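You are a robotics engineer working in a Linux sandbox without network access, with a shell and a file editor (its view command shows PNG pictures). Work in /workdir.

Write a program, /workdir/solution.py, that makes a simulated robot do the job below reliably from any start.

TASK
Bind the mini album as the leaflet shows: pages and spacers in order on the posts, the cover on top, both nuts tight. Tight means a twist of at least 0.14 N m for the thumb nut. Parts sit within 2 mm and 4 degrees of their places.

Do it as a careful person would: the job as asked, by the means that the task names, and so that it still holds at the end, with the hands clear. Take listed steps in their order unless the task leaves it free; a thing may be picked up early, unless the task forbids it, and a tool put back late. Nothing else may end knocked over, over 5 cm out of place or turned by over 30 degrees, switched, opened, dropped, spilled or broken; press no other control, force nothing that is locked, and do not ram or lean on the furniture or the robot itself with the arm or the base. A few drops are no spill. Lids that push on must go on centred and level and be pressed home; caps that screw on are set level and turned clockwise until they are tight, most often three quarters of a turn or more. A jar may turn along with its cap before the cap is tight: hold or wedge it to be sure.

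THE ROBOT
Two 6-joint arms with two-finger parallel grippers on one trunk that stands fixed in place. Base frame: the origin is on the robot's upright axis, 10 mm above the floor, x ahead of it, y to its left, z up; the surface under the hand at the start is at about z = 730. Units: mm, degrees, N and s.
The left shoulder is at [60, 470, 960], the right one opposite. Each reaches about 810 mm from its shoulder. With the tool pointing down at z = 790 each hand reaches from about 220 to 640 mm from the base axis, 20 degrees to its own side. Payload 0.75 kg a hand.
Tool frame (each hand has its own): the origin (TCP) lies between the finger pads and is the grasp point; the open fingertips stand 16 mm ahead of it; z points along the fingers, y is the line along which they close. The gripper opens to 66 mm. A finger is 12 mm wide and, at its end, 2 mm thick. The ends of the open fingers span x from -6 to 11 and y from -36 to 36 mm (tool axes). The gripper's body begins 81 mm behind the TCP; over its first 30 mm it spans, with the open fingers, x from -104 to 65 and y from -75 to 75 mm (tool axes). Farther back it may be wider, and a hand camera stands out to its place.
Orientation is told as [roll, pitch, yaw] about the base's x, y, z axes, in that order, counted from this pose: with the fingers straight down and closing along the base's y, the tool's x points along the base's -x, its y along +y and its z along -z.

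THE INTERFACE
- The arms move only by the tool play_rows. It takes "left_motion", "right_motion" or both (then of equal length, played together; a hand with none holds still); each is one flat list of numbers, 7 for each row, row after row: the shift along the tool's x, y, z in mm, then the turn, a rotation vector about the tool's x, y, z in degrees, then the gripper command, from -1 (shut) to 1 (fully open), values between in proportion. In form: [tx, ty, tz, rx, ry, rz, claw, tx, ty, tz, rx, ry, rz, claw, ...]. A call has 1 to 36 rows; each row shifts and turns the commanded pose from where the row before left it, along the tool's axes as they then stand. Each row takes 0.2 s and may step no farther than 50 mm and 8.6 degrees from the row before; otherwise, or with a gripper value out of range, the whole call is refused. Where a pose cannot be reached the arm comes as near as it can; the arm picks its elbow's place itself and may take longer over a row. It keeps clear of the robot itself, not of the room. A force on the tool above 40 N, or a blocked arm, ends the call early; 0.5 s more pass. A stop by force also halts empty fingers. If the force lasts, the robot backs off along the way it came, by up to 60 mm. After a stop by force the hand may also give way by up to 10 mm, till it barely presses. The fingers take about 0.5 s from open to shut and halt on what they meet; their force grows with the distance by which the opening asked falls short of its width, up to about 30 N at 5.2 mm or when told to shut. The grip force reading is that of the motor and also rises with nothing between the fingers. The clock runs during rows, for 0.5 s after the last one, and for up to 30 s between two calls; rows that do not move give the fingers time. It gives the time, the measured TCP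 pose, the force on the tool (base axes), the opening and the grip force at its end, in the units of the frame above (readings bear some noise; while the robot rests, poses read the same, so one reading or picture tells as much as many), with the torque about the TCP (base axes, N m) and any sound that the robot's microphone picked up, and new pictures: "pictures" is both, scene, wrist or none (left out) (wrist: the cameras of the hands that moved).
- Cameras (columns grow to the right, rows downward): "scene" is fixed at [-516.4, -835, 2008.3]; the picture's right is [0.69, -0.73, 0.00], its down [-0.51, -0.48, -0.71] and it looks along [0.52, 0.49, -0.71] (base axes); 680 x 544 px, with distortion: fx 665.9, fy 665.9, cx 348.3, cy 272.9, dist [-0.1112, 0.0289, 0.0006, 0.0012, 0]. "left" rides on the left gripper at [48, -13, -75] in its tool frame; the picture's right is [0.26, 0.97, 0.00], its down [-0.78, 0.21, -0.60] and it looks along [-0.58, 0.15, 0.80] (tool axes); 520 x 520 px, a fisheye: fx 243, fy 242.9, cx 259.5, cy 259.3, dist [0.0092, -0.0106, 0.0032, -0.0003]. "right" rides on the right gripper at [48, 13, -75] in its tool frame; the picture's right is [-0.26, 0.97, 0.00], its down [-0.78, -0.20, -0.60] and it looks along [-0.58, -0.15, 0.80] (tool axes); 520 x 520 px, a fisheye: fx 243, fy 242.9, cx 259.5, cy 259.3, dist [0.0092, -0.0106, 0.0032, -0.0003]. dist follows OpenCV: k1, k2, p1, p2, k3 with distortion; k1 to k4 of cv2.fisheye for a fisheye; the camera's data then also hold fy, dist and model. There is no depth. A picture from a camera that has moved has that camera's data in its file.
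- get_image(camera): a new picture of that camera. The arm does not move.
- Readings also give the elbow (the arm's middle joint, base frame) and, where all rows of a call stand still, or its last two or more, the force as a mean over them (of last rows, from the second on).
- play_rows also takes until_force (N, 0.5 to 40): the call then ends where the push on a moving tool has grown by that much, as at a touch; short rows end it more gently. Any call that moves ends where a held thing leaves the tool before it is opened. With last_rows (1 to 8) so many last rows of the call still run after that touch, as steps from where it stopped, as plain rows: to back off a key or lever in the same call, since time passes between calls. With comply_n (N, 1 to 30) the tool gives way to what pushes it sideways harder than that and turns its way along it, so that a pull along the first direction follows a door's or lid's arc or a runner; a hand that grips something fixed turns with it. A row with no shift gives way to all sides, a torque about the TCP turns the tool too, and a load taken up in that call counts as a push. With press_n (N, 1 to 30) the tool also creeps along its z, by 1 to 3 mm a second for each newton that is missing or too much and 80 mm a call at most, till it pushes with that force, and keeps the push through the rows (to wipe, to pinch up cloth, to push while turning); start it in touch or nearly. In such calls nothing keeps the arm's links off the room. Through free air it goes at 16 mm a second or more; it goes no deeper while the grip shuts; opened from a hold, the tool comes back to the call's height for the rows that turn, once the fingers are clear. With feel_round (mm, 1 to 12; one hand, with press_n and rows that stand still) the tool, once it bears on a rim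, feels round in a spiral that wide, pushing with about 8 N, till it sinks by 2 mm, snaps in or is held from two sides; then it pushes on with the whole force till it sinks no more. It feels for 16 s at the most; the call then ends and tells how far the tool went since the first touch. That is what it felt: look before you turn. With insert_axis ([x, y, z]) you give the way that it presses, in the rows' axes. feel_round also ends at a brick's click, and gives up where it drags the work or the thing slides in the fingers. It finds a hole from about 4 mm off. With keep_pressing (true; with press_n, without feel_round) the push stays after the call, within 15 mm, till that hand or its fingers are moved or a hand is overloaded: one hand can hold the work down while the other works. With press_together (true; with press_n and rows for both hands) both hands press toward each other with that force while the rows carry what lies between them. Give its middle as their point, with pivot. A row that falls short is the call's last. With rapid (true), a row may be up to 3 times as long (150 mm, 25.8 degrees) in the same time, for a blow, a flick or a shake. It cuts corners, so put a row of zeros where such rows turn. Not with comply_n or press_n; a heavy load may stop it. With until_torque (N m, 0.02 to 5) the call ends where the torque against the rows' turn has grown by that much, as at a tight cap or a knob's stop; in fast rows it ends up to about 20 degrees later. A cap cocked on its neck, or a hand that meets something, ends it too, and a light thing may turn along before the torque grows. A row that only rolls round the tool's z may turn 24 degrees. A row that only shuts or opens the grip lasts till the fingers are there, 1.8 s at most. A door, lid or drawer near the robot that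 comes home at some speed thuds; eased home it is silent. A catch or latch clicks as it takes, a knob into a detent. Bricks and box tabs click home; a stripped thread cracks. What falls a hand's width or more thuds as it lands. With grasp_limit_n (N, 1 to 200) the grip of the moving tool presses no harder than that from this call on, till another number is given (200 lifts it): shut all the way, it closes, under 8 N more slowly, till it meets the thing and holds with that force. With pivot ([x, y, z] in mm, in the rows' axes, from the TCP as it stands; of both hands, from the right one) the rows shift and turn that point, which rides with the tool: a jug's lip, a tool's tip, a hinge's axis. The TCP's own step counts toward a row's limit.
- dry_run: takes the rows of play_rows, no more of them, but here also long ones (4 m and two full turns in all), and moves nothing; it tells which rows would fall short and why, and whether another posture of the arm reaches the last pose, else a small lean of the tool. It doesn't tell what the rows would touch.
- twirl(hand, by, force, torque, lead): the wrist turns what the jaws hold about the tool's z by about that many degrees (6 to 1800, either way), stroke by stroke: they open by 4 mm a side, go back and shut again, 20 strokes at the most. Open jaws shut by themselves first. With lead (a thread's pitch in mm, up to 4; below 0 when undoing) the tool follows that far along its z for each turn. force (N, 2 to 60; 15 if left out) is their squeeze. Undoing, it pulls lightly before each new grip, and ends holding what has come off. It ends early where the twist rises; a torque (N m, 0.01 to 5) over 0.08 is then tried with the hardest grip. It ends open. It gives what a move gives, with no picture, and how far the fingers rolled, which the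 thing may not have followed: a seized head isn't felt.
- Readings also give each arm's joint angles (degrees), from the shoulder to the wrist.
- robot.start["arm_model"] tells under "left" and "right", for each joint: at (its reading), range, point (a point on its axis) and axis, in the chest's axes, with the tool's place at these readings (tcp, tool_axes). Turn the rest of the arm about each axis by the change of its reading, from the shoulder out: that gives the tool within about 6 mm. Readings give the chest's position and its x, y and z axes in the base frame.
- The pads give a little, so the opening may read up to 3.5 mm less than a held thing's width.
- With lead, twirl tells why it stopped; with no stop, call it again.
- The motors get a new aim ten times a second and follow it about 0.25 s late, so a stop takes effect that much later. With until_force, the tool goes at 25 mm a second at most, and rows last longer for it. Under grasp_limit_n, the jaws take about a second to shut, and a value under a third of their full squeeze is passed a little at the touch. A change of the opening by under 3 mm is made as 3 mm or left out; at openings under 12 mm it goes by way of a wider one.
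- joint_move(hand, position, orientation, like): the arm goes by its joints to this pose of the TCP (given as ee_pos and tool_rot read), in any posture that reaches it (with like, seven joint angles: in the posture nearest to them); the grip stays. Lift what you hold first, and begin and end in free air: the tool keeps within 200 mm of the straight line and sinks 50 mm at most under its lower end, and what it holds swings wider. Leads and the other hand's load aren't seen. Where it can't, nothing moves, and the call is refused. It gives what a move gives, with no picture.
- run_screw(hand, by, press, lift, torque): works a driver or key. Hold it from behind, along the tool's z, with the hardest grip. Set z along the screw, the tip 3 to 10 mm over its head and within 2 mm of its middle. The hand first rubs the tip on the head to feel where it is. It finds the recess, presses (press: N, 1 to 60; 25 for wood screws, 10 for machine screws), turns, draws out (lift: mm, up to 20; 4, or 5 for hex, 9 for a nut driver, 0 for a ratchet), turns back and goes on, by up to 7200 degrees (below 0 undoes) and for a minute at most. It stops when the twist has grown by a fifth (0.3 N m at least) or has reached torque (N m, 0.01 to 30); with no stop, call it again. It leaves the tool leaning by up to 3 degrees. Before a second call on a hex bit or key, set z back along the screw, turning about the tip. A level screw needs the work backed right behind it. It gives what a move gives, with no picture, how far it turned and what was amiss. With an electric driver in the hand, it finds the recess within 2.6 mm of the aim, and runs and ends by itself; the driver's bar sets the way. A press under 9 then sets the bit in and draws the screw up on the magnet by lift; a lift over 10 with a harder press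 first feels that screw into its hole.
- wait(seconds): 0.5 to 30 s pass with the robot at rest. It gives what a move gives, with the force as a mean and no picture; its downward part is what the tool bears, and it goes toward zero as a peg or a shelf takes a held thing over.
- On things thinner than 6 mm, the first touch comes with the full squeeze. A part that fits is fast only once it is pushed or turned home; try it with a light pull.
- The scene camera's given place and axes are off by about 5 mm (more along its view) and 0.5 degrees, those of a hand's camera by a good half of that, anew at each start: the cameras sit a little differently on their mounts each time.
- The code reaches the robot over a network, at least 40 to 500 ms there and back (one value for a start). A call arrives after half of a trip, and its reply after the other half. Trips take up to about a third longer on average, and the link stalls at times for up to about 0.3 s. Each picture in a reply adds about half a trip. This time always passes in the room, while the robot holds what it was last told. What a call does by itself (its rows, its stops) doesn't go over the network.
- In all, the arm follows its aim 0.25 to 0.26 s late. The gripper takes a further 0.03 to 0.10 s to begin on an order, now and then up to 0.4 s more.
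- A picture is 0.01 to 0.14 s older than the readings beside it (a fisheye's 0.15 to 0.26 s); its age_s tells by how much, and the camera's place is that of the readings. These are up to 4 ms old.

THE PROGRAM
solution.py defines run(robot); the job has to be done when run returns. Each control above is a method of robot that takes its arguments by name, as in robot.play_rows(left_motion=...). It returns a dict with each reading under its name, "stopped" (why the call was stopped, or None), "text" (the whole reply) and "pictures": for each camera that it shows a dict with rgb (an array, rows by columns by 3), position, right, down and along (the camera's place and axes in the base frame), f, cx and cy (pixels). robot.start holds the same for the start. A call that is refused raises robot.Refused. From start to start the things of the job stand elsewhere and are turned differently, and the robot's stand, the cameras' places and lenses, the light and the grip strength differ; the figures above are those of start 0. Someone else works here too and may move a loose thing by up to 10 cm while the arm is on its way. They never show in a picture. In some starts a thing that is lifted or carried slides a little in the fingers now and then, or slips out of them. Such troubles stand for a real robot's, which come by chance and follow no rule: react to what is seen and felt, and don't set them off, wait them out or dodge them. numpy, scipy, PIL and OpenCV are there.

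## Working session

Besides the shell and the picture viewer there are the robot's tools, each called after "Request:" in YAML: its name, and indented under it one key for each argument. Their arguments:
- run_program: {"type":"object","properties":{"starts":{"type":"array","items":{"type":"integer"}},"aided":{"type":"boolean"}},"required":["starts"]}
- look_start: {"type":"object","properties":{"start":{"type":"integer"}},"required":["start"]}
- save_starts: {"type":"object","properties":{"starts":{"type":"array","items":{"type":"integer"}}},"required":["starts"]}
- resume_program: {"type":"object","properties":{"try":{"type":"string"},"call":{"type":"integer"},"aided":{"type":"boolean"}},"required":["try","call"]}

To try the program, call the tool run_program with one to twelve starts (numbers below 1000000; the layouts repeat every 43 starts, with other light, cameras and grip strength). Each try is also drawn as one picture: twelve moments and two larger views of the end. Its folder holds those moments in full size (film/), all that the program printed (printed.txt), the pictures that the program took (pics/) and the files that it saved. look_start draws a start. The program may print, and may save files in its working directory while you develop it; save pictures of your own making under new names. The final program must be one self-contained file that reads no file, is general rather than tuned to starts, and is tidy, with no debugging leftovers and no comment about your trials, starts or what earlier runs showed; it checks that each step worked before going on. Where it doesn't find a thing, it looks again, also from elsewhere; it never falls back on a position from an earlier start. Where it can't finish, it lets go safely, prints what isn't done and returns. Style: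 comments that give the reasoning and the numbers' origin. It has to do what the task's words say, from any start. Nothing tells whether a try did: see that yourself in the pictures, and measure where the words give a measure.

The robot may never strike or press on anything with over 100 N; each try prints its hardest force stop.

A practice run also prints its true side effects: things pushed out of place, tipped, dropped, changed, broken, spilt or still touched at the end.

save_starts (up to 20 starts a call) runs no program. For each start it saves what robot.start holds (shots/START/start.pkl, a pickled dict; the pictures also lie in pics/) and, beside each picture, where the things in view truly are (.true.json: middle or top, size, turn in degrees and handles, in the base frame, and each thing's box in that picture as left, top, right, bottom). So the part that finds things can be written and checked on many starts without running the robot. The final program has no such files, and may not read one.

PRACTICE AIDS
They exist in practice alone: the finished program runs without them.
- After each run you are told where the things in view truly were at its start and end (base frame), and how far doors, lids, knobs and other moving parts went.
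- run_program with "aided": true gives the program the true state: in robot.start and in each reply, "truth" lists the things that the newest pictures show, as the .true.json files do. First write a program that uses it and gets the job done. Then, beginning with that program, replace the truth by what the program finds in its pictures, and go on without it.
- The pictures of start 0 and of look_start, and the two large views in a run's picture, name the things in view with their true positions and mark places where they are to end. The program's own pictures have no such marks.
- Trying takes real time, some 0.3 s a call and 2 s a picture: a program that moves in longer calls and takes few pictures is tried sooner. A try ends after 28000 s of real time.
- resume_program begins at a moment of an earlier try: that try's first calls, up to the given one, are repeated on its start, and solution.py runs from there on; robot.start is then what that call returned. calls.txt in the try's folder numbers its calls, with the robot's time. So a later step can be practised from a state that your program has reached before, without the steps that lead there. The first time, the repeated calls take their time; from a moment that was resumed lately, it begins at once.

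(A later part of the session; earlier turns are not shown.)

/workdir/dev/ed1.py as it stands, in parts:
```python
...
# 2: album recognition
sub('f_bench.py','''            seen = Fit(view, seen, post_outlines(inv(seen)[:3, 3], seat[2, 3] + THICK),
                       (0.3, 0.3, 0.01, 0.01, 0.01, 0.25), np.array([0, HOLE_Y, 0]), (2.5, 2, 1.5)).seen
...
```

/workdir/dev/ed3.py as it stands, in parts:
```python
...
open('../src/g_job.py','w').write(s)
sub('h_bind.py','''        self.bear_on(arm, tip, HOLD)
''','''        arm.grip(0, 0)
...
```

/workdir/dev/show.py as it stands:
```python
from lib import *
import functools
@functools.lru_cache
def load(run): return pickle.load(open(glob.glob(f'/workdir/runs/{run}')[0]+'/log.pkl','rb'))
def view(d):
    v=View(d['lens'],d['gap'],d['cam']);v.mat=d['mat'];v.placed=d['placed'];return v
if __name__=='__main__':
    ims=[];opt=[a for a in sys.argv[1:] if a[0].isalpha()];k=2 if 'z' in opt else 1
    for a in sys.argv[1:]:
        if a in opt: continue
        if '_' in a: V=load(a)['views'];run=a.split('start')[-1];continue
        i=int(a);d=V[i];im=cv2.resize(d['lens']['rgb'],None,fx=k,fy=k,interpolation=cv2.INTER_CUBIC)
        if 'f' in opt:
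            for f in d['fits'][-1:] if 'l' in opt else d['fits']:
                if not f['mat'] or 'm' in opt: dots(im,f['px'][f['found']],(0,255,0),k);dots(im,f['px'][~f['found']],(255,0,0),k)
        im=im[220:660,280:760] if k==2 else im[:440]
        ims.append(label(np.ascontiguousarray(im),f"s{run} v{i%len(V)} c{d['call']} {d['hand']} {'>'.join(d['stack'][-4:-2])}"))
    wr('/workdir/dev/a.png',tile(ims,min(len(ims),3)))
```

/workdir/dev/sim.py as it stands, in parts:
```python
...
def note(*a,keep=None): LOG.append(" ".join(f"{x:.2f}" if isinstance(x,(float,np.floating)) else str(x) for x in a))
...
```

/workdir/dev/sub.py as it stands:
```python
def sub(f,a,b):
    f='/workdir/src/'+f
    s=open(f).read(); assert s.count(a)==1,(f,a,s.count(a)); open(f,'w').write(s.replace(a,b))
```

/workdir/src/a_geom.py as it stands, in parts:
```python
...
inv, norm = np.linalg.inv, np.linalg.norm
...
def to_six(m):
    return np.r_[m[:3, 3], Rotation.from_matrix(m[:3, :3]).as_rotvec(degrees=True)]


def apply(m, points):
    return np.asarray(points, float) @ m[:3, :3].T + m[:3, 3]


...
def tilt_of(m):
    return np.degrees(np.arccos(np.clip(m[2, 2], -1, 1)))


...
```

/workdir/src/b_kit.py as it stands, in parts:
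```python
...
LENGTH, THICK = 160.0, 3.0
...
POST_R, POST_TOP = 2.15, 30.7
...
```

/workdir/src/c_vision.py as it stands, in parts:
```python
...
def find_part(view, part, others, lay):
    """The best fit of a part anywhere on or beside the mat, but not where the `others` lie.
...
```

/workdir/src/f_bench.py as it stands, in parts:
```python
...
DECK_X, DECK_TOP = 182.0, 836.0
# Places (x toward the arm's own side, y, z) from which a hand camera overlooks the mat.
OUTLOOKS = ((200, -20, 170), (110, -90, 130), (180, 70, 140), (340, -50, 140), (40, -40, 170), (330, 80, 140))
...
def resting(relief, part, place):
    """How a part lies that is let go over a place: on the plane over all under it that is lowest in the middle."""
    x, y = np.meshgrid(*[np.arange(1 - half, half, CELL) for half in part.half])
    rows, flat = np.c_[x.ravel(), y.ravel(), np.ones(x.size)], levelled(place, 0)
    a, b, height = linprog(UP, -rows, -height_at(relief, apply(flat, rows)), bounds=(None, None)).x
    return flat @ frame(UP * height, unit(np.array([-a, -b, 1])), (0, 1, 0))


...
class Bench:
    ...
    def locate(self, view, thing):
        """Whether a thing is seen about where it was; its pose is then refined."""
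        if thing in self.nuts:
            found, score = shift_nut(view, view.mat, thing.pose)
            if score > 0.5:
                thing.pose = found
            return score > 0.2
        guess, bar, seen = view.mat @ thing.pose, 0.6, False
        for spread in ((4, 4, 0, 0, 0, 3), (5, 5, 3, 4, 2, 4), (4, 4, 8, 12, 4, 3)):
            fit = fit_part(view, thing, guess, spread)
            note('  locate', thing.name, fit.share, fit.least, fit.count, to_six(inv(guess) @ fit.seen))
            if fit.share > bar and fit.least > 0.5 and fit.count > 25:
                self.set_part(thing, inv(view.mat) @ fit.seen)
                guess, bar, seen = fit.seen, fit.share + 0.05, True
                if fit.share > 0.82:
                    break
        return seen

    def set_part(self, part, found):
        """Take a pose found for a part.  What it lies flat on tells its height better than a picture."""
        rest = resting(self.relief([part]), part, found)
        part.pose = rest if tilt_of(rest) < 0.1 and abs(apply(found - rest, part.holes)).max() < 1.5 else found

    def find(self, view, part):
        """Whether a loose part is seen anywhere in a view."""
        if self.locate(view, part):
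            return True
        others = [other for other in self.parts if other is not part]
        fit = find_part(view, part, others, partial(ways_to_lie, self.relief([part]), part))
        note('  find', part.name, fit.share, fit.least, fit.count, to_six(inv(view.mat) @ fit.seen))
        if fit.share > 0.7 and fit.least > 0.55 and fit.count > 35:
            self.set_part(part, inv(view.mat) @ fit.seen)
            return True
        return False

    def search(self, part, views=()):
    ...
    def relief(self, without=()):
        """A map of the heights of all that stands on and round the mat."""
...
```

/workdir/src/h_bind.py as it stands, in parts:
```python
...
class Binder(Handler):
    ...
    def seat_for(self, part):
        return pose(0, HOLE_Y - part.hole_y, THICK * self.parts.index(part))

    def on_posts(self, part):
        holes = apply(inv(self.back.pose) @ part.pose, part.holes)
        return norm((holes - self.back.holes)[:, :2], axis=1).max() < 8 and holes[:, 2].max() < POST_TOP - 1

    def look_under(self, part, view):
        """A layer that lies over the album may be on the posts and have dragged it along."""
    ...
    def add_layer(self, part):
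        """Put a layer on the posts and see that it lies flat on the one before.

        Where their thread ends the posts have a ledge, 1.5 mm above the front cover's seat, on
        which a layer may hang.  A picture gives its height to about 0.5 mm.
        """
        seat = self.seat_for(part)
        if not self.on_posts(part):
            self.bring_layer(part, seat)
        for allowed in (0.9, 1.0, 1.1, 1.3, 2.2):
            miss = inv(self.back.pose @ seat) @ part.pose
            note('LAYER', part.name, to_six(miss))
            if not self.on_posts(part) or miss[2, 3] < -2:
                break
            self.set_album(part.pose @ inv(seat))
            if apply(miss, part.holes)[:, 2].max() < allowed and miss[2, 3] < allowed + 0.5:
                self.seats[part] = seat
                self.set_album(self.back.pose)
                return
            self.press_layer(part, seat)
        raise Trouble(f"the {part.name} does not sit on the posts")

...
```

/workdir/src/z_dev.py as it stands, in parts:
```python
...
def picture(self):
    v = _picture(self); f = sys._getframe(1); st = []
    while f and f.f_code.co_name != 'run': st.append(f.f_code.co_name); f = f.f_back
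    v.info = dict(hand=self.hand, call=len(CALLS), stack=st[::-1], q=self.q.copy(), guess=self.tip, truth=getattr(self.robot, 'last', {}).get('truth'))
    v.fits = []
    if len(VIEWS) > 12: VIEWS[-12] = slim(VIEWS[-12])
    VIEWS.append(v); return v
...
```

View /workdir/dev/a.png

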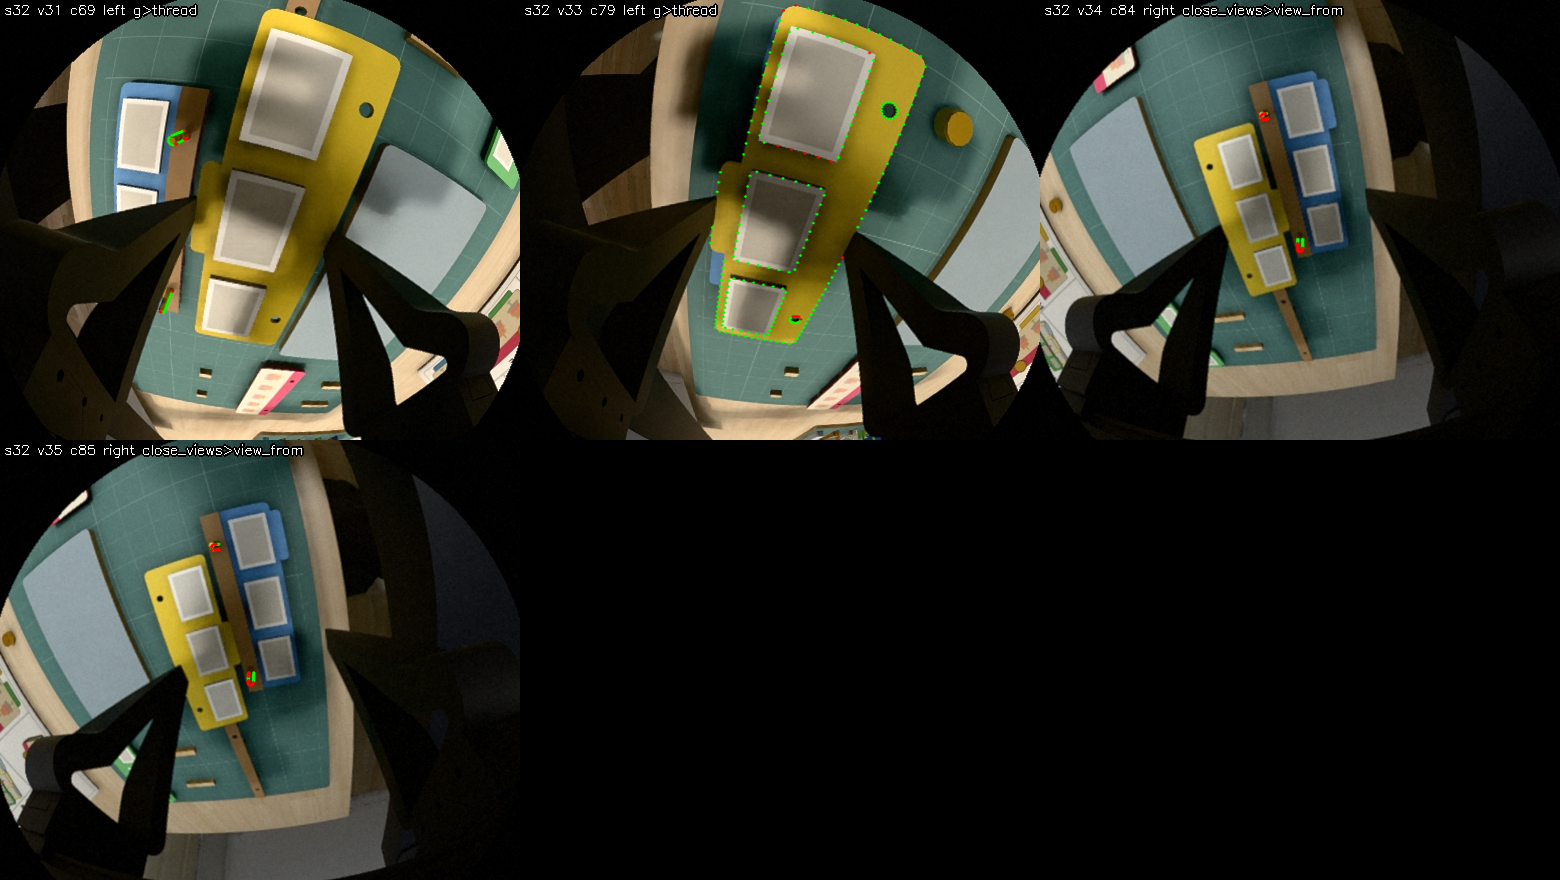

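```bash
cd /workdir && cat src/b_kit.py; cat dev/js.py; cat dev/lib.py | head -40
```

```text
# ---------------------------------------------------------------- the kit
# Sizes and colours are those of the kit's parts as measured in pictures of them.
# Mat frame: origin in the middle of the mat's top, x to the robot's right, y away from it.
# A part's frame: origin in the middle of its underside, x along it, y toward its holes.

COLOUR = dict(mat=(95, 129, 118), pad=(176, 192, 191), table=(222, 189, 149),
              blue=(120, 166, 210), yellow=(235, 201, 88), green=(135, 215, 132),
              brown=(167, 130, 86), cream=(228, 214, 188), red=(215, 84, 110),
              white=(235, 232, 215))
MAT_HALF, MAT_THICK, GRID_STEP = np.array([300.0, 165.0]), 9.0, 25.4
PAD_MIDDLE, PAD_HALF, PAD_TOP = np.array([0.0, 60.0]), np.array([100.0, 55.0]), 8.0
LEAFLET_HALF, LEAFLET_SLOPE = 210.0, 2.0       # an A3 board that stands behind the mat and leans back
LENGTH, THICK = 160.0, 3.0
HOLE_X, HOLE_Y, HOLE_R = 55.0, 18.0, 3.0
POST_R, POST_TOP = 2.15, 30.7
PHOTO_X = (-50.67, 0.0, 50.67)
NUT_R, NUT_WIDTH, NUT_TOP = 10.0, 19.5, 14.0
NUT_PROFILE = ((0.0, 5.8), (3.7, 9.75), (12.5, 9.75), (14.0, 8.8))      # height and radius of its rims

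# A shape is an array of edge points.  Its columns: place, direction (the named colour lies to the
# left of it), that colour, the height of the wall under the edge, and the kind of edge.
XYZ, ALONG, RGB, WALL, KIND = slice(0, 3), slice(3, 6), slice(6, 9), 9, 10
VIVID, PALE, LINE, SHINY = range(4)


def edge(a, b, z, colour, wall=0.0, step=4.0, kind=None):
    a, b = np.array(a, float), np.array(b, float)
    n = max(2, int(norm(b - a) / step) + 1)
    if kind is None:
        kind = PALE if colour in ("cream", "white") else VIVID
    rest = [z, *unit(b - a), 0, *COLOUR[colour], wall, kind]
    return np.c_[np.linspace(a, b, n), np.tile(rest, (n, 1))]


def outline(middle, half, z, colour, wall=0.0, corner=4.0, step=4.0):
    """The four sides of a rectangle, without its corners."""
    (x0, y0), (x1, y1), c = np.subtract(middle, half), np.add(middle, half), corner
    sides = (((x0 + c, y0), (x1 - c, y0)), ((x1, y0 + c), (x1, y1 - c)),
             ((x1 - c, y1), (x0 + c, y1)), ((x0, y1 - c), (x0, y0 + c)))
    return np.vstack([edge(a, b, z, colour, wall, step) for a, b in sides])


def hole_rims(y, colour):
    a = np.radians(np.arange(0, 360, 22.5))
    rest = np.tile([0, *COLOUR[colour], THICK, VIVID], (len(a), 1))
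    return np.vstack([np.c_[x + HOLE_R * np.cos(a), y + HOLE_R * np.sin(a), 0 * a + THICK,
                            np.sin(a), -np.cos(a), rest] for x in (-HOLE_X, HOLE_X)])


def moved(m, shape):
    shape = shape.copy()
    shape[:, XYZ], shape[:, ALONG] = apply(m, shape[:, XYZ]), shape[:, ALONG] @ m[:3, :3].T
    return shape


class Part:
    """A cover, page or spacer: how it looks, where the kit keeps it, and where it was last seen."""

    def __init__(self, name, colour, slot, width=50.0, tab=None, photo=0.0):
        self.name, self.colour, self.width, self.tab = name, colour, width, tab
        self.half = np.array([LENGTH, width]) / 2
        self.hole_y = HOLE_Y if width > 20 else 0.0
        self.holes = np.array([[x, self.hole_y, 0] for x in (-HOLE_X, HOLE_X)])
        self.plugs = [hole + box((-4.5, -4.5, THICK), (4.5, 4.5, THICK)) for hole in self.holes]     # what posts hide
        self.slot = self.pose = pose(*slot, PAD_TOP)
        self.mark = colour, 0.0, self.half              # the patch that gives it away: colour, y, half size
        self.bodies = [box((*-self.half, 0), (*self.half, THICK + photo))]
        rim = outline((0, 0), self.half, THICK, colour, THICK, 3.0)
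        if name == "back cover":
            pieces = [rim]
            self.bodies += [box((x - POST_R, HOLE_Y - POST_R, 0), (x + POST_R, HOLE_Y + POST_R, POST_TOP))
                            for x in (-HOLE_X, HOLE_X)]
        elif name == "front cover":                     # its spine band begins at y = 11
            rim[rim[:, 1] > 11, RGB], rim[rim[:, 1] > 11, KIND] = COLOUR["red"], VIVID
            self.mark = "red", HOLE_Y, (LENGTH / 2, 7)
            pieces = [rim, edge((-78, 11), (78, 11), THICK, "red"), hole_rims(HOLE_Y, "red")]
        elif tab is None:
            pieces = [rim, hole_rims(0.0, colour)]
        else:                                           # a 40 x 7 tab and three 40 x 27 photos
            pieces = [rim[(rim[:, 1] > -24.9) | (abs(rim[:, 0] - tab) > 22)],
                      edge((tab - 16, -32), (tab + 16, -32), THICK, colour, THICK),
                      hole_rims(HOLE_Y, colour)]
            pieces += [outline((x, -7.5), (20, 13.5), THICK + photo, "white", photo, 2.0)
                       for x in PHOTO_X]
            self.bodies.append(box((tab - 20, -32, 0), (tab + 20, -25, THICK)))
        self.shape = np.vstack(pieces)


class Nut:
    """A thumb nut.  Its frame: origin at the mouth of its hole, z toward its closed top."""

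    name, bodies = "thumb nut", [box((-NUT_R, -NUT_R, 0), (NUT_R, NUT_R, NUT_TOP))]

    def __init__(self, middle):
        self.set(middle, UP)
        self.tight = False

    def set(self, middle, axis):
        self.pose = frame(middle - axis * NUT_TOP / 2, axis, np.cross(axis, [0.8, 0.6, 1e-3]))

    @property
    def middle(self):
        return apply(self.pose, UP * NUT_TOP / 2)


def nut_height(tilt):
    """How high a nut's middle is when it rests at a tilt."""
    c, s = np.cos(np.radians(tilt)), abs(np.sin(np.radians(tilt)))
    return max((NUT_TOP / 2 - z) * c + r * s for z, r in NUT_PROFILE)


def corners(things):
    """The things' bodies where they lie."""
    return [apply(thing.pose, body) for thing in things for body in thing.bodies]


def post_outlines(eye, foot):
    """The silhouettes of the back cover's posts above the height `foot`, seen from `eye`."""
    rows = []
    for x in (-HOLE_X, HOLE_X):
        away = np.arctan2(HOLE_Y - eye[1], x - eye[0])
        for a in np.radians(np.linspace(-90, 90, 9)):
            c, s = np.cos(away + a), np.sin(away + a)
            place = [x + POST_R * c, HOLE_Y + POST_R * s]
            if abs(a) < 1.5:
                rows.append(place + [POST_TOP - 0.4, -s, c, 0])
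            else:
                rows += [place + [z, 0, 0, -np.sign(a)] for z in np.linspace(foot + 1, POST_TOP - 1.5, 12)]
    return np.c_[rows, np.tile([*COLOUR["yellow"], 0, SHINY], (len(rows), 1))]


def kit_parts():
    """The back cover, then the layers in the order that the leaflet shows."""
    return [Part("back cover", "cream", (0, 60)),
            Part("blue page", "blue", (205, 110), tab=PHOTO_X[2], photo=3.0),
            Part("first spacer", "brown", (205, -60), width=14.0),
            Part("yellow page", "yellow", (-205, 20), tab=PHOTO_X[1], photo=3.0),
            Part("second spacer", "brown", (-205, -60), width=14.0),
            Part("green page", "green", (-205, 110), tab=PHOTO_X[0]),
            Part("front cover", "cream", (205, 20))]


def grid_lines():
    """The mat's printed grid, at three points for each square, none of them at a crossing."""
    third = GRID_STEP / 3
    x, y = 33.5 * third, 18.5 * third
    ends = [((GRID_STEP * i, -y), (GRID_STEP * i, y)) for i in range(-11, 12)]
    ends += [((-x, GRID_STEP * i), (x, GRID_STEP * i)) for i in range(-6, 7)]
    lines = np.vstack([edge(a, b, 0, "mat", 0, third - 1e-6, LINE) for a, b in ends])
    return lines[(abs(lines[:, :2] - PAD_MIDDLE) > PAD_HALF + 6).any(1)]


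MAT_RIMS = np.vstack([outline((0, 0), MAT_HALF, 0, "mat", MAT_THICK, 12, 8),
                      outline(PAD_MIDDLE, PAD_HALF, PAD_TOP, "pad", PAD_TOP, 7, 6)])
MAT_SHAPE = np.vstack([MAT_RIMS, grid_lines()])
KIT_SHAPE = np.vstack([MAT_RIMS] + [moved(p.slot, p.shape) for p in kit_parts()])
from show import *
import lib
lib.note=lambda *a,keep=None:keep and keep[0].__dict__.update(trace=keep[1],found=keep[2])
def job_at(run,call):
    L=load(run);S=L['snaps'];k=max(c for c in S if c<=call)
    class R: start=dict([c for c in L['calls'][:k] if c[0]=='play_rows'][-1][2],pictures={})
    s=Job(R);d=pickle.loads(S[k]);s.nuts=[Nut(np.zeros(3)) for _ in d['things'][7:]];things=s.parts+s.nuts
    for t,x in zip(things,d['things']): t.__dict__.update(x)
    for a,x in zip(s.arms,d['arms']): a.__dict__.update(x);a.held=None if a.held is None else things[a.held]
    s.seats={things[k]:v for k,v in d['seats'].items()}
    s.leaflet=s.arms[1].leaflet=s.arms[0].leaflet
    return s
import sys,pickle,glob,time,json,os
exec(''.join(open(f).read() for f in sorted(glob.glob('/workdir/src/[a-y]*.py'))))
np.set_printoptions(suppress=True,precision=2,linewidth=200)
def wr(f,im): cv2.imwrite(f,np.ascontiguousarray(np.clip(im,0,255).astype(np.uint8)[...,::-1]))
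def tile(ims,c):
    ims=list(ims)+[ims[0]*0]*(-len(ims)%c);return np.vstack([np.hstack(ims[i:i+c]) for i in range(0,len(ims),c)])
TIPF=pose(0,0,16)@np.diag([-1.,1,-1,1])
MNT=dict(left=from_six([48,-13,-75,-31.09,-23.88,72.46]),right=from_six([48,13,-75,-25.82,-33.42,100.78]))
def readcam(p):
    u,_,v=np.linalg.svd(np.c_[p['right'],p['down'],p['along']]);M=np.eye(4);M[:3,:3]=u@v;M[:3,3]=p['position'];return M
def mkview(r,h): return View(r['pictures'][h],r[h+'_finger_gap'],inv(MNT[h])@TIPF)
def big(v,k=1): return cv2.resize(v.lens['rgb'],None,fx=k,fy=k,interpolation=cv2.INTER_CUBIC)
def dots(im,U,col,k=1,r=.8):
    for u in U: cv2.circle(im,tuple((((u+.5)*k-.5)*16).astype(int).tolist()),int(r*16),col,-1,cv2.LINE_AA,4)
    return im
def drawfit(im,f,k=1):
    if hasattr(f,'trace'): dots(im,f.trace.pixels[f.found],(0,255,0),k);dots(im,f.trace.pixels[~f.found],(255,0,0),k)
    return im
def label(im,t): cv2.putText(im,t,(4,14),0,.45,(0,0,0),3);cv2.putText(im,t,(4,14),0,.45,(255,255,255),1);return im
def truths(s):
    T={}
    for c in ['scene','left','right']:
        for t in json.load(open(f'/workdir/shots/{s}/pics/000_{c}.true.json'))['things']: T[(t['name'],tuple(t['centre']))]=t
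    b=[t for t in T.values() if t['name']=='album project board'][0]
    return pose(*b['centre'][:2],b['foot_top_z'][1]-8)@rot_z(b['yaw']),list(T.values())
```

```bash
cd /workdir/dev && python - <<'E'
from sub import sub
sub('f_bench.py','''            if fit.share > bar and fit.least > 0.5 and fit.count > 25:
                self.set_part(thing, inv(view.mat) @ fit.seen)
                guess, bar, seen = fit.seen, fit.share + 0.05, True
                if fit.share > 0.82:
                    break
        return seen

    def set_part(self, part, found):
        """Take a pose found for a part.  What it lies flat on tells its height better than a picture."""
        rest = resting(self.relief([part]), part, found)
        part.pose = rest if tilt_of(rest) < 0.1 and abs(apply(found - rest, part.holes)).max() < 1.5 else found

    def find(self, view, part):
        """Whether a loose part is seen anywhere in a view."""
        if self.locate(view, part):
            return True
        others = [other for other in self.parts if other is not part]
        fit = find_part(view, part, others, partial(ways_to_lie, self.relief([part]), part))
        note('  find', part.name, fit.share, fit.least, fit.count, to_six(inv(view.mat) @ fit.seen))
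        if fit.share > 0.7 and fit.least > 0.55 and fit.count > 35:
            self.set_part(part, inv(view.mat) @ fit.seen)
            return True
        return False
''','''            if fit.share > max(0.6, share + 0.05) and fit.least > 0.5 and fit.count > 25:
                if self.accept(view, thing, fit):
                    guess, share = fit.seen, fit.share
            if share > SURE_SHARE:
                break
        return share

    def accept(self, view, part, fit):
        """Take a part's pose from a fit, unless that is a poor one inside the album: the layers are much alike."""
        found = inv(view.mat) @ fit.seen
        inside = abs(inv(self.back.pose) @ found)[:3, 3] < (*self.back.half, THICK * (len(self.layers) - 0.5))
        if inside.all() and fit.share < SURE_SHARE and part not in self.seats:
            return False
        rest = resting(self.relief([part]), part, found)         # lying flat, this tells its height better
        part.pose = rest if tilt_of(rest) < 0.1 and abs(apply(found - rest, part.holes)).max() < 1.5 else found
        return True

    def find(self, view, part):
        """Whether a loose part is seen anywhere in a view."""
        share = self.locate(view, part)
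        if share > SURE_SHARE:
            return True
        others = [other for other in self.parts if other is not part]
        fit = find_part(view, part, others, partial(ways_to_lie, self.relief([part]), part))
        note('  find', part.name, fit.share, fit.least, fit.count, to_six(inv(view.mat) @ fit.seen))
        better = fit.share > max(0.7, share + 0.05) and fit.least > 0.55 and fit.count > 35
        return (better and self.accept(view, part, fit)) or share > 0
''')
sub('f_bench.py','guess, bar, seen = view.mat @ thing.pose, 0.6, False','guess, share = view.mat @ thing.pose, 0')
sub('f_bench.py','"""Whether a thing is seen about where it was; its pose is then refined."""','"""How well (0: not at all) a thing is seen about where it was; its pose is then refined."""')
sub('f_bench.py','return score > 0.2\n','return score * (score > 0.2)\n')
sub('f_bench.py','''# Places (x toward''','''# With a smaller share of a part's edges found, the fit may be a look-alike's or a few mm out.
SURE_SHARE = 0.82
# Places (x toward''')
sub('h_bind.py','''        holes = apply(inv(self.back.pose) @ part.pose, part.holes)
        return norm((holes - self.back.holes)[:, :2], axis=1).max() < 8 and holes[:, 2].max() < POST_TOP - 1
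''','''        holes = apply(inv(self.back.pose) @ part.pose, part.holes)
        return (norm((holes - self.back.holes)[:, :2], axis=1).max() < 8
                and self.seat_for(part)[2, 3] - 2 < holes[:, 2].max() < POST_TOP - 1)
''')
sub('h_bind.py','if not self.on_posts(part) or miss[2, 3] < -2:','if not self.on_posts(part):')
E
grep -n "locate(" ../src/*.py; grep -v "down \|hover\|regrasp\|holder\|stroke" ../runs/060_start37/notes.txt | awk '/# gather_nuts/{p=1} p' | cut -c1-170 | head -150
```

```text
../src/f_bench.py:154:    def locate(self, view, thing):
../src/f_bench.py:184:        share = self.locate(view, part)
../src/g_job.py:124:            if not self.locate(self.look(arm), thing):
../src/h_bind.py:314:            if not self.locate(view, nut) or norm(nut.middle - post) > leeway:
../src/i_run.py:39:            if not any(self.locate(view, nut) and apart(nut.pose, place) < 4
[c38 v16] # gather_nuts
[c42 v19]   examine 3 [-132.84  215.94   -2.46] [-0.    0.05  1.  ] 1.09
[c42 v19]   plan thumb nut inf None
[c42 v19] # rake
[c44 v20]   locate first spacer 1.00 0.98 115.59 [-0.31  0.14 -0.05 -0.   -0.01 -0.  ]
[c46 v21]   locate second spacer 0.91 0.72 104.94 [-0.47  0.07  0.03 -0.   -0.    0.01]
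[c46 v21]   rake -35.74 left second spacer 30.00 [-182.16  176.53    9.89   -5.24    9.07   59.84] [-116.34  138.53    9.89   -5.24    9.07   59.84]
[c47 v22]   locate second spacer 0.98 0.93 91.10 [ 0.66  0.08 -0.06  0.    0.04 -0.  ]
[c48 v23]   locate second spacer 0.90 0.67 75.82 [ 0.3  -0.02  0.02 -0.   -0.03  0.01]
[c50 v23]   at [-0.59  0.57 -0.52 -0.24 -0.14  0.23]
[c51 v24]   held 0.61 0.38 [-4.78 -0.67 11.51  0.64 -6.11 -2.28]
[c51 v24]   held 0.62 0.39 [-1.06  0.62  8.11  0.47 -5.28 -1.96]
[c51 v24] TROUBLE the second spacer is not seen in the fingers ['run', 'work', 'g', 'gather_nuts', 'shift', 'g', 'rake', 'pick', 'look', 'held_part']
[c56 v25]   locate first spacer 1.00 0.98 115.51 [-0.02 -0.02 -0.04 -0.   -0.01 -0.01]
[c58 v26]   album 0.95 0.94 [-0.42  0.04  0.04  0.01  0.02  0.  ]
[c58 v26] # gather_nuts
[c61 v29]   examine 3 [-132.71  216.27   -2.54] [0.   0.05 1.  ] 1.06
[c61 v29]   plan thumb nut inf None
[c61 v29] # rake
[c63 v30]   locate first spacer 1.00 0.98 115.49 [ 0.04 -0.03 -0.05 -0.   -0.   -0.03]
[c65 v31]   locate second spacer 0.83 0.45 95.92 [-0.28  3.37 -0.02 -0.    0.    0.14]
[c65 v31]   locate second spacer 0.97 0.86 111.75 [-0.05  3.42 -1.38 -8.07  0.93  0.46]
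[c65 v31]   rake -28.04 left second spacer 30.00 [-182.02  176.86    9.89   -5.24    9.07   59.84] [-116.2   138.86    9.89   -5.24    9.07   59.84]
[c66 v32]   locate second spacer 0.91 0.78 85.06 [-1.04 -0.01  0.13  0.   -0.09 -0.24]
[c67 v33]   locate second spacer 0.85 0.62 71.43 [-1.03 -0.09  0.07  0.   -0.05  0.07]
[c70 v33]   at [-0.41  1.56  0.15  0.04  0.13  0.26]
[c71 v34]   held 0.88 0.82 [-1.67  0.64  0.3   1.36  0.46  0.07]
[c73 v35]   held 0.81 0.71 [ 4.1   3.51 -8.56  5.54  6.13  2.17]
[c75 v35]   rake at [-4.93  0.43 -2.11 -0.18  0.61  0.39] [ 2.55  0.07 -2.69  7.13  6.29 -1.7 ]
[c76 v35]   rake to [ 0.22  4.07  0.65  0.29 -0.16  0.27]
[c81 v37]   locate second spacer 0.94 0.90 84.68 [-1.51  1.41 -0.14 -0.    0.11 -0.22]
[c85 v40]   examine 3 [-82.94 193.   -24.57] [-0.66  0.22  0.72] -0.65
[c85 v40]   spot [ -8.63 186.16  -2.  ] 0.91 1.24 171.41
[c85 v40]   spot [ -7.18 186.9   -2.  ] 0.99 1.41 127.41
[c85 v40]   spot [-130.99  215.77   -2.  ] 0.86 1.08 216.87
[c85 v40]   nuts [(array([ -7.18, 186.9 ,  -2.  ]), np.float64(2.25)), (array([-130.99,  215.77,   -2.  ]), np.float64(0.88))]
[c85 v40] TROUBLE a nut is not where it was ['run', 'work', 'g', 'gather_nuts', 'examine']
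[c87 v41]   locate first spacer 1.00 0.98 115.56 [ 0.04  0.03 -0.04 -0.   -0.    0.02]
[c89 v42]   album 0.96 0.94 [ 0.08  0.16  0.07 -0.01 -0.    0.14]
[c89 v42] # gather_nuts
[c92 v45]   examine 3 [-132.67  216.16   -2.49] [0.   0.05 1.  ] 1.05
[c92 v45]   plan thumb nut inf None
[c92 v45] # rake
[c94 v46]   locate first spacer 0.99 0.97 114.55 [-0.03 -0.01 -0.05 -0.   -0.    0.01]
[c96 v47]   locate second spacer 0.91 0.77 105.91 [-0.03  0.05  0.04 -0.   -0.    0.01]
[c96 v47]   rake -28.16 right second spacer 30.00 [-73.6  193.92   5.89  -3.67  -9.55 -41.89] [-111.07  152.3     5.89   -3.67   -9.55  -41.89]
[c98 v48]   locate second spacer 0.98 0.97 88.89 [-0.35  0.18 -0.04 -0.   -0.02 -0.04]
[c99 v49]   locate second spacer 0.92 0.84 77.34 [ 0.04  0.09 -0.02  0.   -0.01 -0.02]
[c100 v49]   at [-0.43 -0.25 -0.56 -0.2   0.17  0.13]
[c101 v50]   held 0.60 0.33 [ 4.04  0.71  0.45  3.7  -1.59 -0.45]
[c101 v50]   held 0.65 0.17 [-0.    0.72  0.58  0.   -0.14  0.01]
[c101 v50] TROUBLE the second spacer is not seen in the fingers ['run', 'work', 'g', 'gather_nuts', 'shift', 'g', 'rake', 'pick', 'look', 'held_part']
[c105 v51]   locate first spacer 1.00 0.98 115.66 [ 0.02 -0.   -0.06 -0.   -0.   -0.  ]
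[c107 v52]   album 0.95 0.93 [ 0.02 -0.15  0.05 -0.01  0.    0.06]
[c107 v52] # gather_nuts
[c110 v55]   examine 3 [-132.72  216.14   -2.54] [0.   0.05 1.  ] 1.08
[c110 v55]   plan thumb nut inf None
[c110 v55] # rake
[c112 v56]   locate first spacer 1.00 0.98 115.60 [-0.01 -0.02 -0.03 -0.   -0.   -0.01]
[c114 v57]   locate second spacer 0.44 0.39 50.98 [-0.37  3.62 -0.06 -0.    0.01 -0.24]
[c114 v57]   locate second spacer 0.43 0.41 49.91 [ 0.39  3.32 -0.05 -1.33  1.78  0.28]
[c114 v57]   locate second spacer 0.44 0.36 50.85 [ 0.7   3.15  0.04 -6.88  2.53  0.64]
[c114 v57]   find second spacer 0.85 0.83 93.80 [-203.47  -48.55    4.3   -40.31    0.31    0.12]
[c114 v57]   rake -11.51 right first spacer 30.00 [-71.64 200.2    5.89 -12.56   4.08 143.54] [-101.62  158.94    5.89  -12.56    4.08  143.54]
[c116 v58]   locate first spacer 1.00 0.98 92.97 [ 0.34 -0.11 -0.08  0.    0.06 -0.01]
[c117 v59]   locate first spacer 0.83 0.68 68.83 [ 0.36 -0.08 -0.04  0.    0.02 -0.03]
[c120 v59]   at [-0.12  0.41  0.89  0.03 -0.09 -0.33]
[c121 v60]   held 0.63 0.43 [-0.16  0.25 -0.04  0.02  0.29 -0.59]
[c123 v61]   held 0.79 0.50 [-0.65  0.06  0.04 -0.3   0.28 -0.26]
[c125 v61]   rake at [-0.57  0.25  0.28  0.26 -0.07  0.16] [-0.56  0.35  1.06 -0.82  0.85 -0.34]
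[c126 v61]   rake to [-2.17  0.29 -0.57  0.12  0.09  0.38]
[c128 v62]   held 0.57 0.29 [-2.32  0.51  1.48 -2.93 -0.58  0.25]
[c128 v62]   held 0.00 0.25 [ 4.8   0.35  1.11  6.22  4.62 -2.13]
[c128 v62] TROUBLE the first spacer is not seen in the fingers ['run', 'work', 'g', 'gather_nuts', 'shift', 'g', 'rake', 'put', 'look', 'held_part']
[c132 v63]   locate first spacer 0.93 0.84 107.70 [ 1.07  0.06 -0.07 -0.    0.    0.5 ]
[c134 v64]   album 0.96 0.94 [-0.09  0.05  0.06 -0.   -0.   -0.09]
[c134 v64] # add_layer
[c134 v64]   plan first spacer 27.28 ('right', array([203.47, -58.92,   5.88,  12.54,  -0.02, 179.38]), array([ -56.1 , -103.44,   38.7 ,    0.  ,    0.  ,    0.03]))
[c136 v65]   locate first spacer 0.98 0.97 113.52 [-0.33 -0.   -0.07 -0.   -0.03 -0.16]
[c137 v66]   locate first spacer 0.87 0.83 99.92 [ 0.03  0.02 -0.09 -0.01 -0.01  0.01]
[c138 v66]   at [ 1.08 -0.27  0.15 -0.29 -0.33 -0.11]
[c139 v67]   held 0.80 0.75 [-0.23  0.92 -0.43 -0.17 -0.26  0.22]
[c140 v67] # thread
[c141 v68]   held 0.77 0.71 [-0.02 -0.28  1.12 -0.34  0.93  0.17]
[c141 v68]   album 0.99 0.97 [ 0.63 -0.06 -0.02  0.01 -0.01  0.23]
[c142 v69]   held 0.84 0.80 [ 0.   -0.11  0.21 -0.23  0.25  0.08]
[c146 v70]   held 0.75 0.74 [-0.1   0.19 -0.2  -0.15 -0.72 -0.3 ]
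[c146 v70]  peck [-9.29 -6.73] [ 1.11  0.14 -8.01 -0.08 -1.33 -0.34]
[c148 v70]   low [-0.12  0.    5.39 -0.02 -1.18 -0.  ]
[c150 v71] LAYER first spacer [ 0.   -0.71  0.24 -0.28  0.01  0.12]
[c150 v71] # add_layer
[c150 v71]   plan yellow page 4.69 ('left', array([-202.48,   16.37,    5.5 ,    0.  ,    0.  ,   -0.02]), array([ -55.09, -121.72,   38.7 ,    0.  ,    0.  ,    0.02]))
[c152 v72]   locate yellow page 0.99 0.97 224.97 [-0.04  0.06  0.32  0.   -0.02 -0.02]
[c153 v73]   locate yellow page 0.96 0.90 219.95 [ 0.11 -0.1   0.28  0.01  0.01  0.03]
[c156 v73]   at [ 1.34 -0.78 -0.64 -0.2   0.06  0.05]
[c157 v74]   held 0.96 0.93 [-0.14 -0.66  0.36 -0.07 -0.04 -0.08]
[c158 v74] # thread
[c159 v75]   held 0.90 0.81 [ 0.1   0.05 -0.23  0.05  0.01  0.01]
[c159 v75]   album 0.88 0.79 [ 0.12  0.14  0.07  0.   -0.03 -0.37]
[c160 v76]   held 0.88 0.76 [ 0.06 -0.02 -0.05 -0.23  0.15  0.01]
[c164 v77]   held 0.90 0.79 [-0.02 -0.    0.12  0.14 -0.02 -0.  ]
[c164 v77]  peck [-6.83 -7.06] [-1.17 -1.54 -6.95  0.    0.12  0.39]
[c166 v77]   low [-0.01 -0.01  4.21  0.09 -0.04  0.  ]
[c168 v78] LAYER yellow page [ 0.02  0.    0.62 -0.06  0.06  0.09]
[c168 v78] # gather_nuts
[c171 v81]   examine 3 [-158.97  180.11   -3.27] [ 0.05 -0.    1.  ] 1.15
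[c171 v81]   plan thumb nut 48.82 ('left', array([-157.84,  184.94,   -2.21,   26.76,  -33.72,   73.53]), array([-180.  , -112.  ,    0.  ,   -0.  ,    0.  ,  -59.42]))
[c172 v82]   nut 1.20 [-159.06  178.31   -2.  ] [-0.09 -1.8   0.  ]
[c173 v83]   nut 0.95 [-159.43  178.28   -2.  ] [-0.37 -0.03 -0.  ]
[c176 v83]   at [ 1.93  0.43 -0.82 -0.58 -0.04  0.11]
[c177 v84]   nut 0.61 [-5.61 -0.57  4.44] [ 0.37 -0.57  0.  ]
[c179 v85]   nut 1.01 [-6.    0.16  4.44] [-0.39  0.16 -0.  ]
[c182 v85] # add_layer
[c182 v85]   plan second spacer inf None
[c182 v85]   plan second spacer inf None
[c182 v85]   shove 38.06 left [-294.71  -42.04    2.07    7.85  -13.6    59.65] [-234.71  -42.03    4.59    7.85  -13.6    59.65]
[c184 v86]   slid [-238.18  -37.72    5.52    8.32  -13.66   59.84]
[c187 v87]   locate second spacer 0.27 0.26 26.10 [ 6.85  1.39 -0.02 -0.    0.01  8.39]
[c187 v87]   locate second spacer 0.55 0.20 58.51 [-5.23  1.99  1.42 14.19 -3.19  6.07]
[c187 v87]   locate second spacer 0.16 0.17 15.65 [ -5.47   0.17  -0.73 -10.21   0.37   0.06]
[c187 v87]   find second spacer 0.80 0.38 63.00 [-180.81  -40.05   -2.45  -24.03   -2.95    5.06]
[c188 v88]   locate second spacer 0.46 0.20 50.88 [-5.71  5.62  0.01  0.   -0.   10.47]
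[c188 v88]   locate second spacer 0.57 0.25 65.82 [-4.78 -3.16  5.68 10.69 -5.61  2.94]
[c188 v88]   locate second spacer 0.56 0.25 64.64 [-5.88 -0.43  3.58 10.92 -8.56 -0.48]
[c188 v88]   find second spacer 0.74 0.72 80.74 [-180.34  -42.49    6.26  -42.81   -1.02    6.88]
[c188 v88]   plan second spacer 147.15 ('left', array([-177.81,  -43.15,    5.16,  -40.76,  -23.86,   15.75]), array([-160.,  -28.,    0.,    0.,    0.,    0.]))
[c189 v89]   locate second spacer 0.60 0.55 48.83 [-0.32  1.04  0.04 -0.   -0.   -0.88]
[c189 v89]   locate second spacer 0.87 0.63 71.62 [-0.4   1.03  0.31 13.43 -0.04 -0.82]
[c190 v90]   locate second spacer 0.81 0.59 87.09 [-0.16 -0.17 -0.03 -0.    0.01  0.04]
[c190 v90]   locate second spacer 0.74 0.69 79.92 [  0.15   0.15  -0.56 -12.01  -0.42  -0.25]
[c190 v90]   locate second spacer 0.73 0.67 78.20 [  0.2    0.2   -0.89 -13.27  -0.57  -0.36]
[c192 v90]   at [ 0.54  0.9   1.01  0.07 -0.04 -0.02]
[c193 v90]    !! play_rows stopped in row 1 (left hand): the force on the tool passed its limit at 40 N (the readings are from after the stop); the commanded pose is now 
[c193 v90] TROUBLE the left arm was stopped (stopped in row 1 (left hand): the force on the tool passed its limit at 40 N (the readings are from after the stop)) ['run', 
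[c194 v90]    !! play_rows None {'stops so far': '1, the hardest at 40 N'}
[c195 v90]    !! play_rows None {'stops so far': '1, the hardest at 40 N'}
[c196 v90]    !! play_rows None {'stops so far': '1, the hardest at 40 N'}
[c196 v91]   locate second spacer 0.42 0.34 47.45 [ 0.81 -0.88  0.    0.    0.   -2.42]
[c196 v91]   locate second spacer 0.97 0.86 111.31 [ 0.38  2.13 -4.42 19.45  0.84 -1.61]
[c197 v91]    !! play_rows None {'stops so far': '1, the hardest at 40 N'}
[c197 v92]   album 0.98 0.96 [-0.1  -0.13  0.27  0.01 -0.01  0.03]
[c197 v92] # gather_nuts
[c197 v92] # add_layer
[c197 v92]   plan second spacer 44.24 ('left', array([-178.11,  -42.15,   -0.83,   -9.32,  -15.03,    5.7 ]), array([-132.,  -28.,    0.,    0.,    0.,    0.]))
[c198 v92]    !! play_rows None {'stops so far': '1, the hardest at 40 N'}
[c198 v93]   locate second spacer 0.89 0.66 101.70 [-0.26  0.12  0.02  0.   -0.02 -0.29]
[c199 v93]    !! play_rows None {'stops so far': '1, the hardest at 40 N'}
[c199 v94]   locate second spacer 0.87 0.61 98.34 [-0.09  0.    0.01  0.   -0.05  0.04]
[c200 v94]    !! play_rows None {'stops so far': '1, the hardest at 40 N'}
[c201 v94]    !! play_rows None {'stops so far': '1, the hardest at 40 N'}
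```

```bash
cd /workdir/dev && python show.py 060_start37 24 35 50 57 61 90 f l
```

```text
(no output)
```

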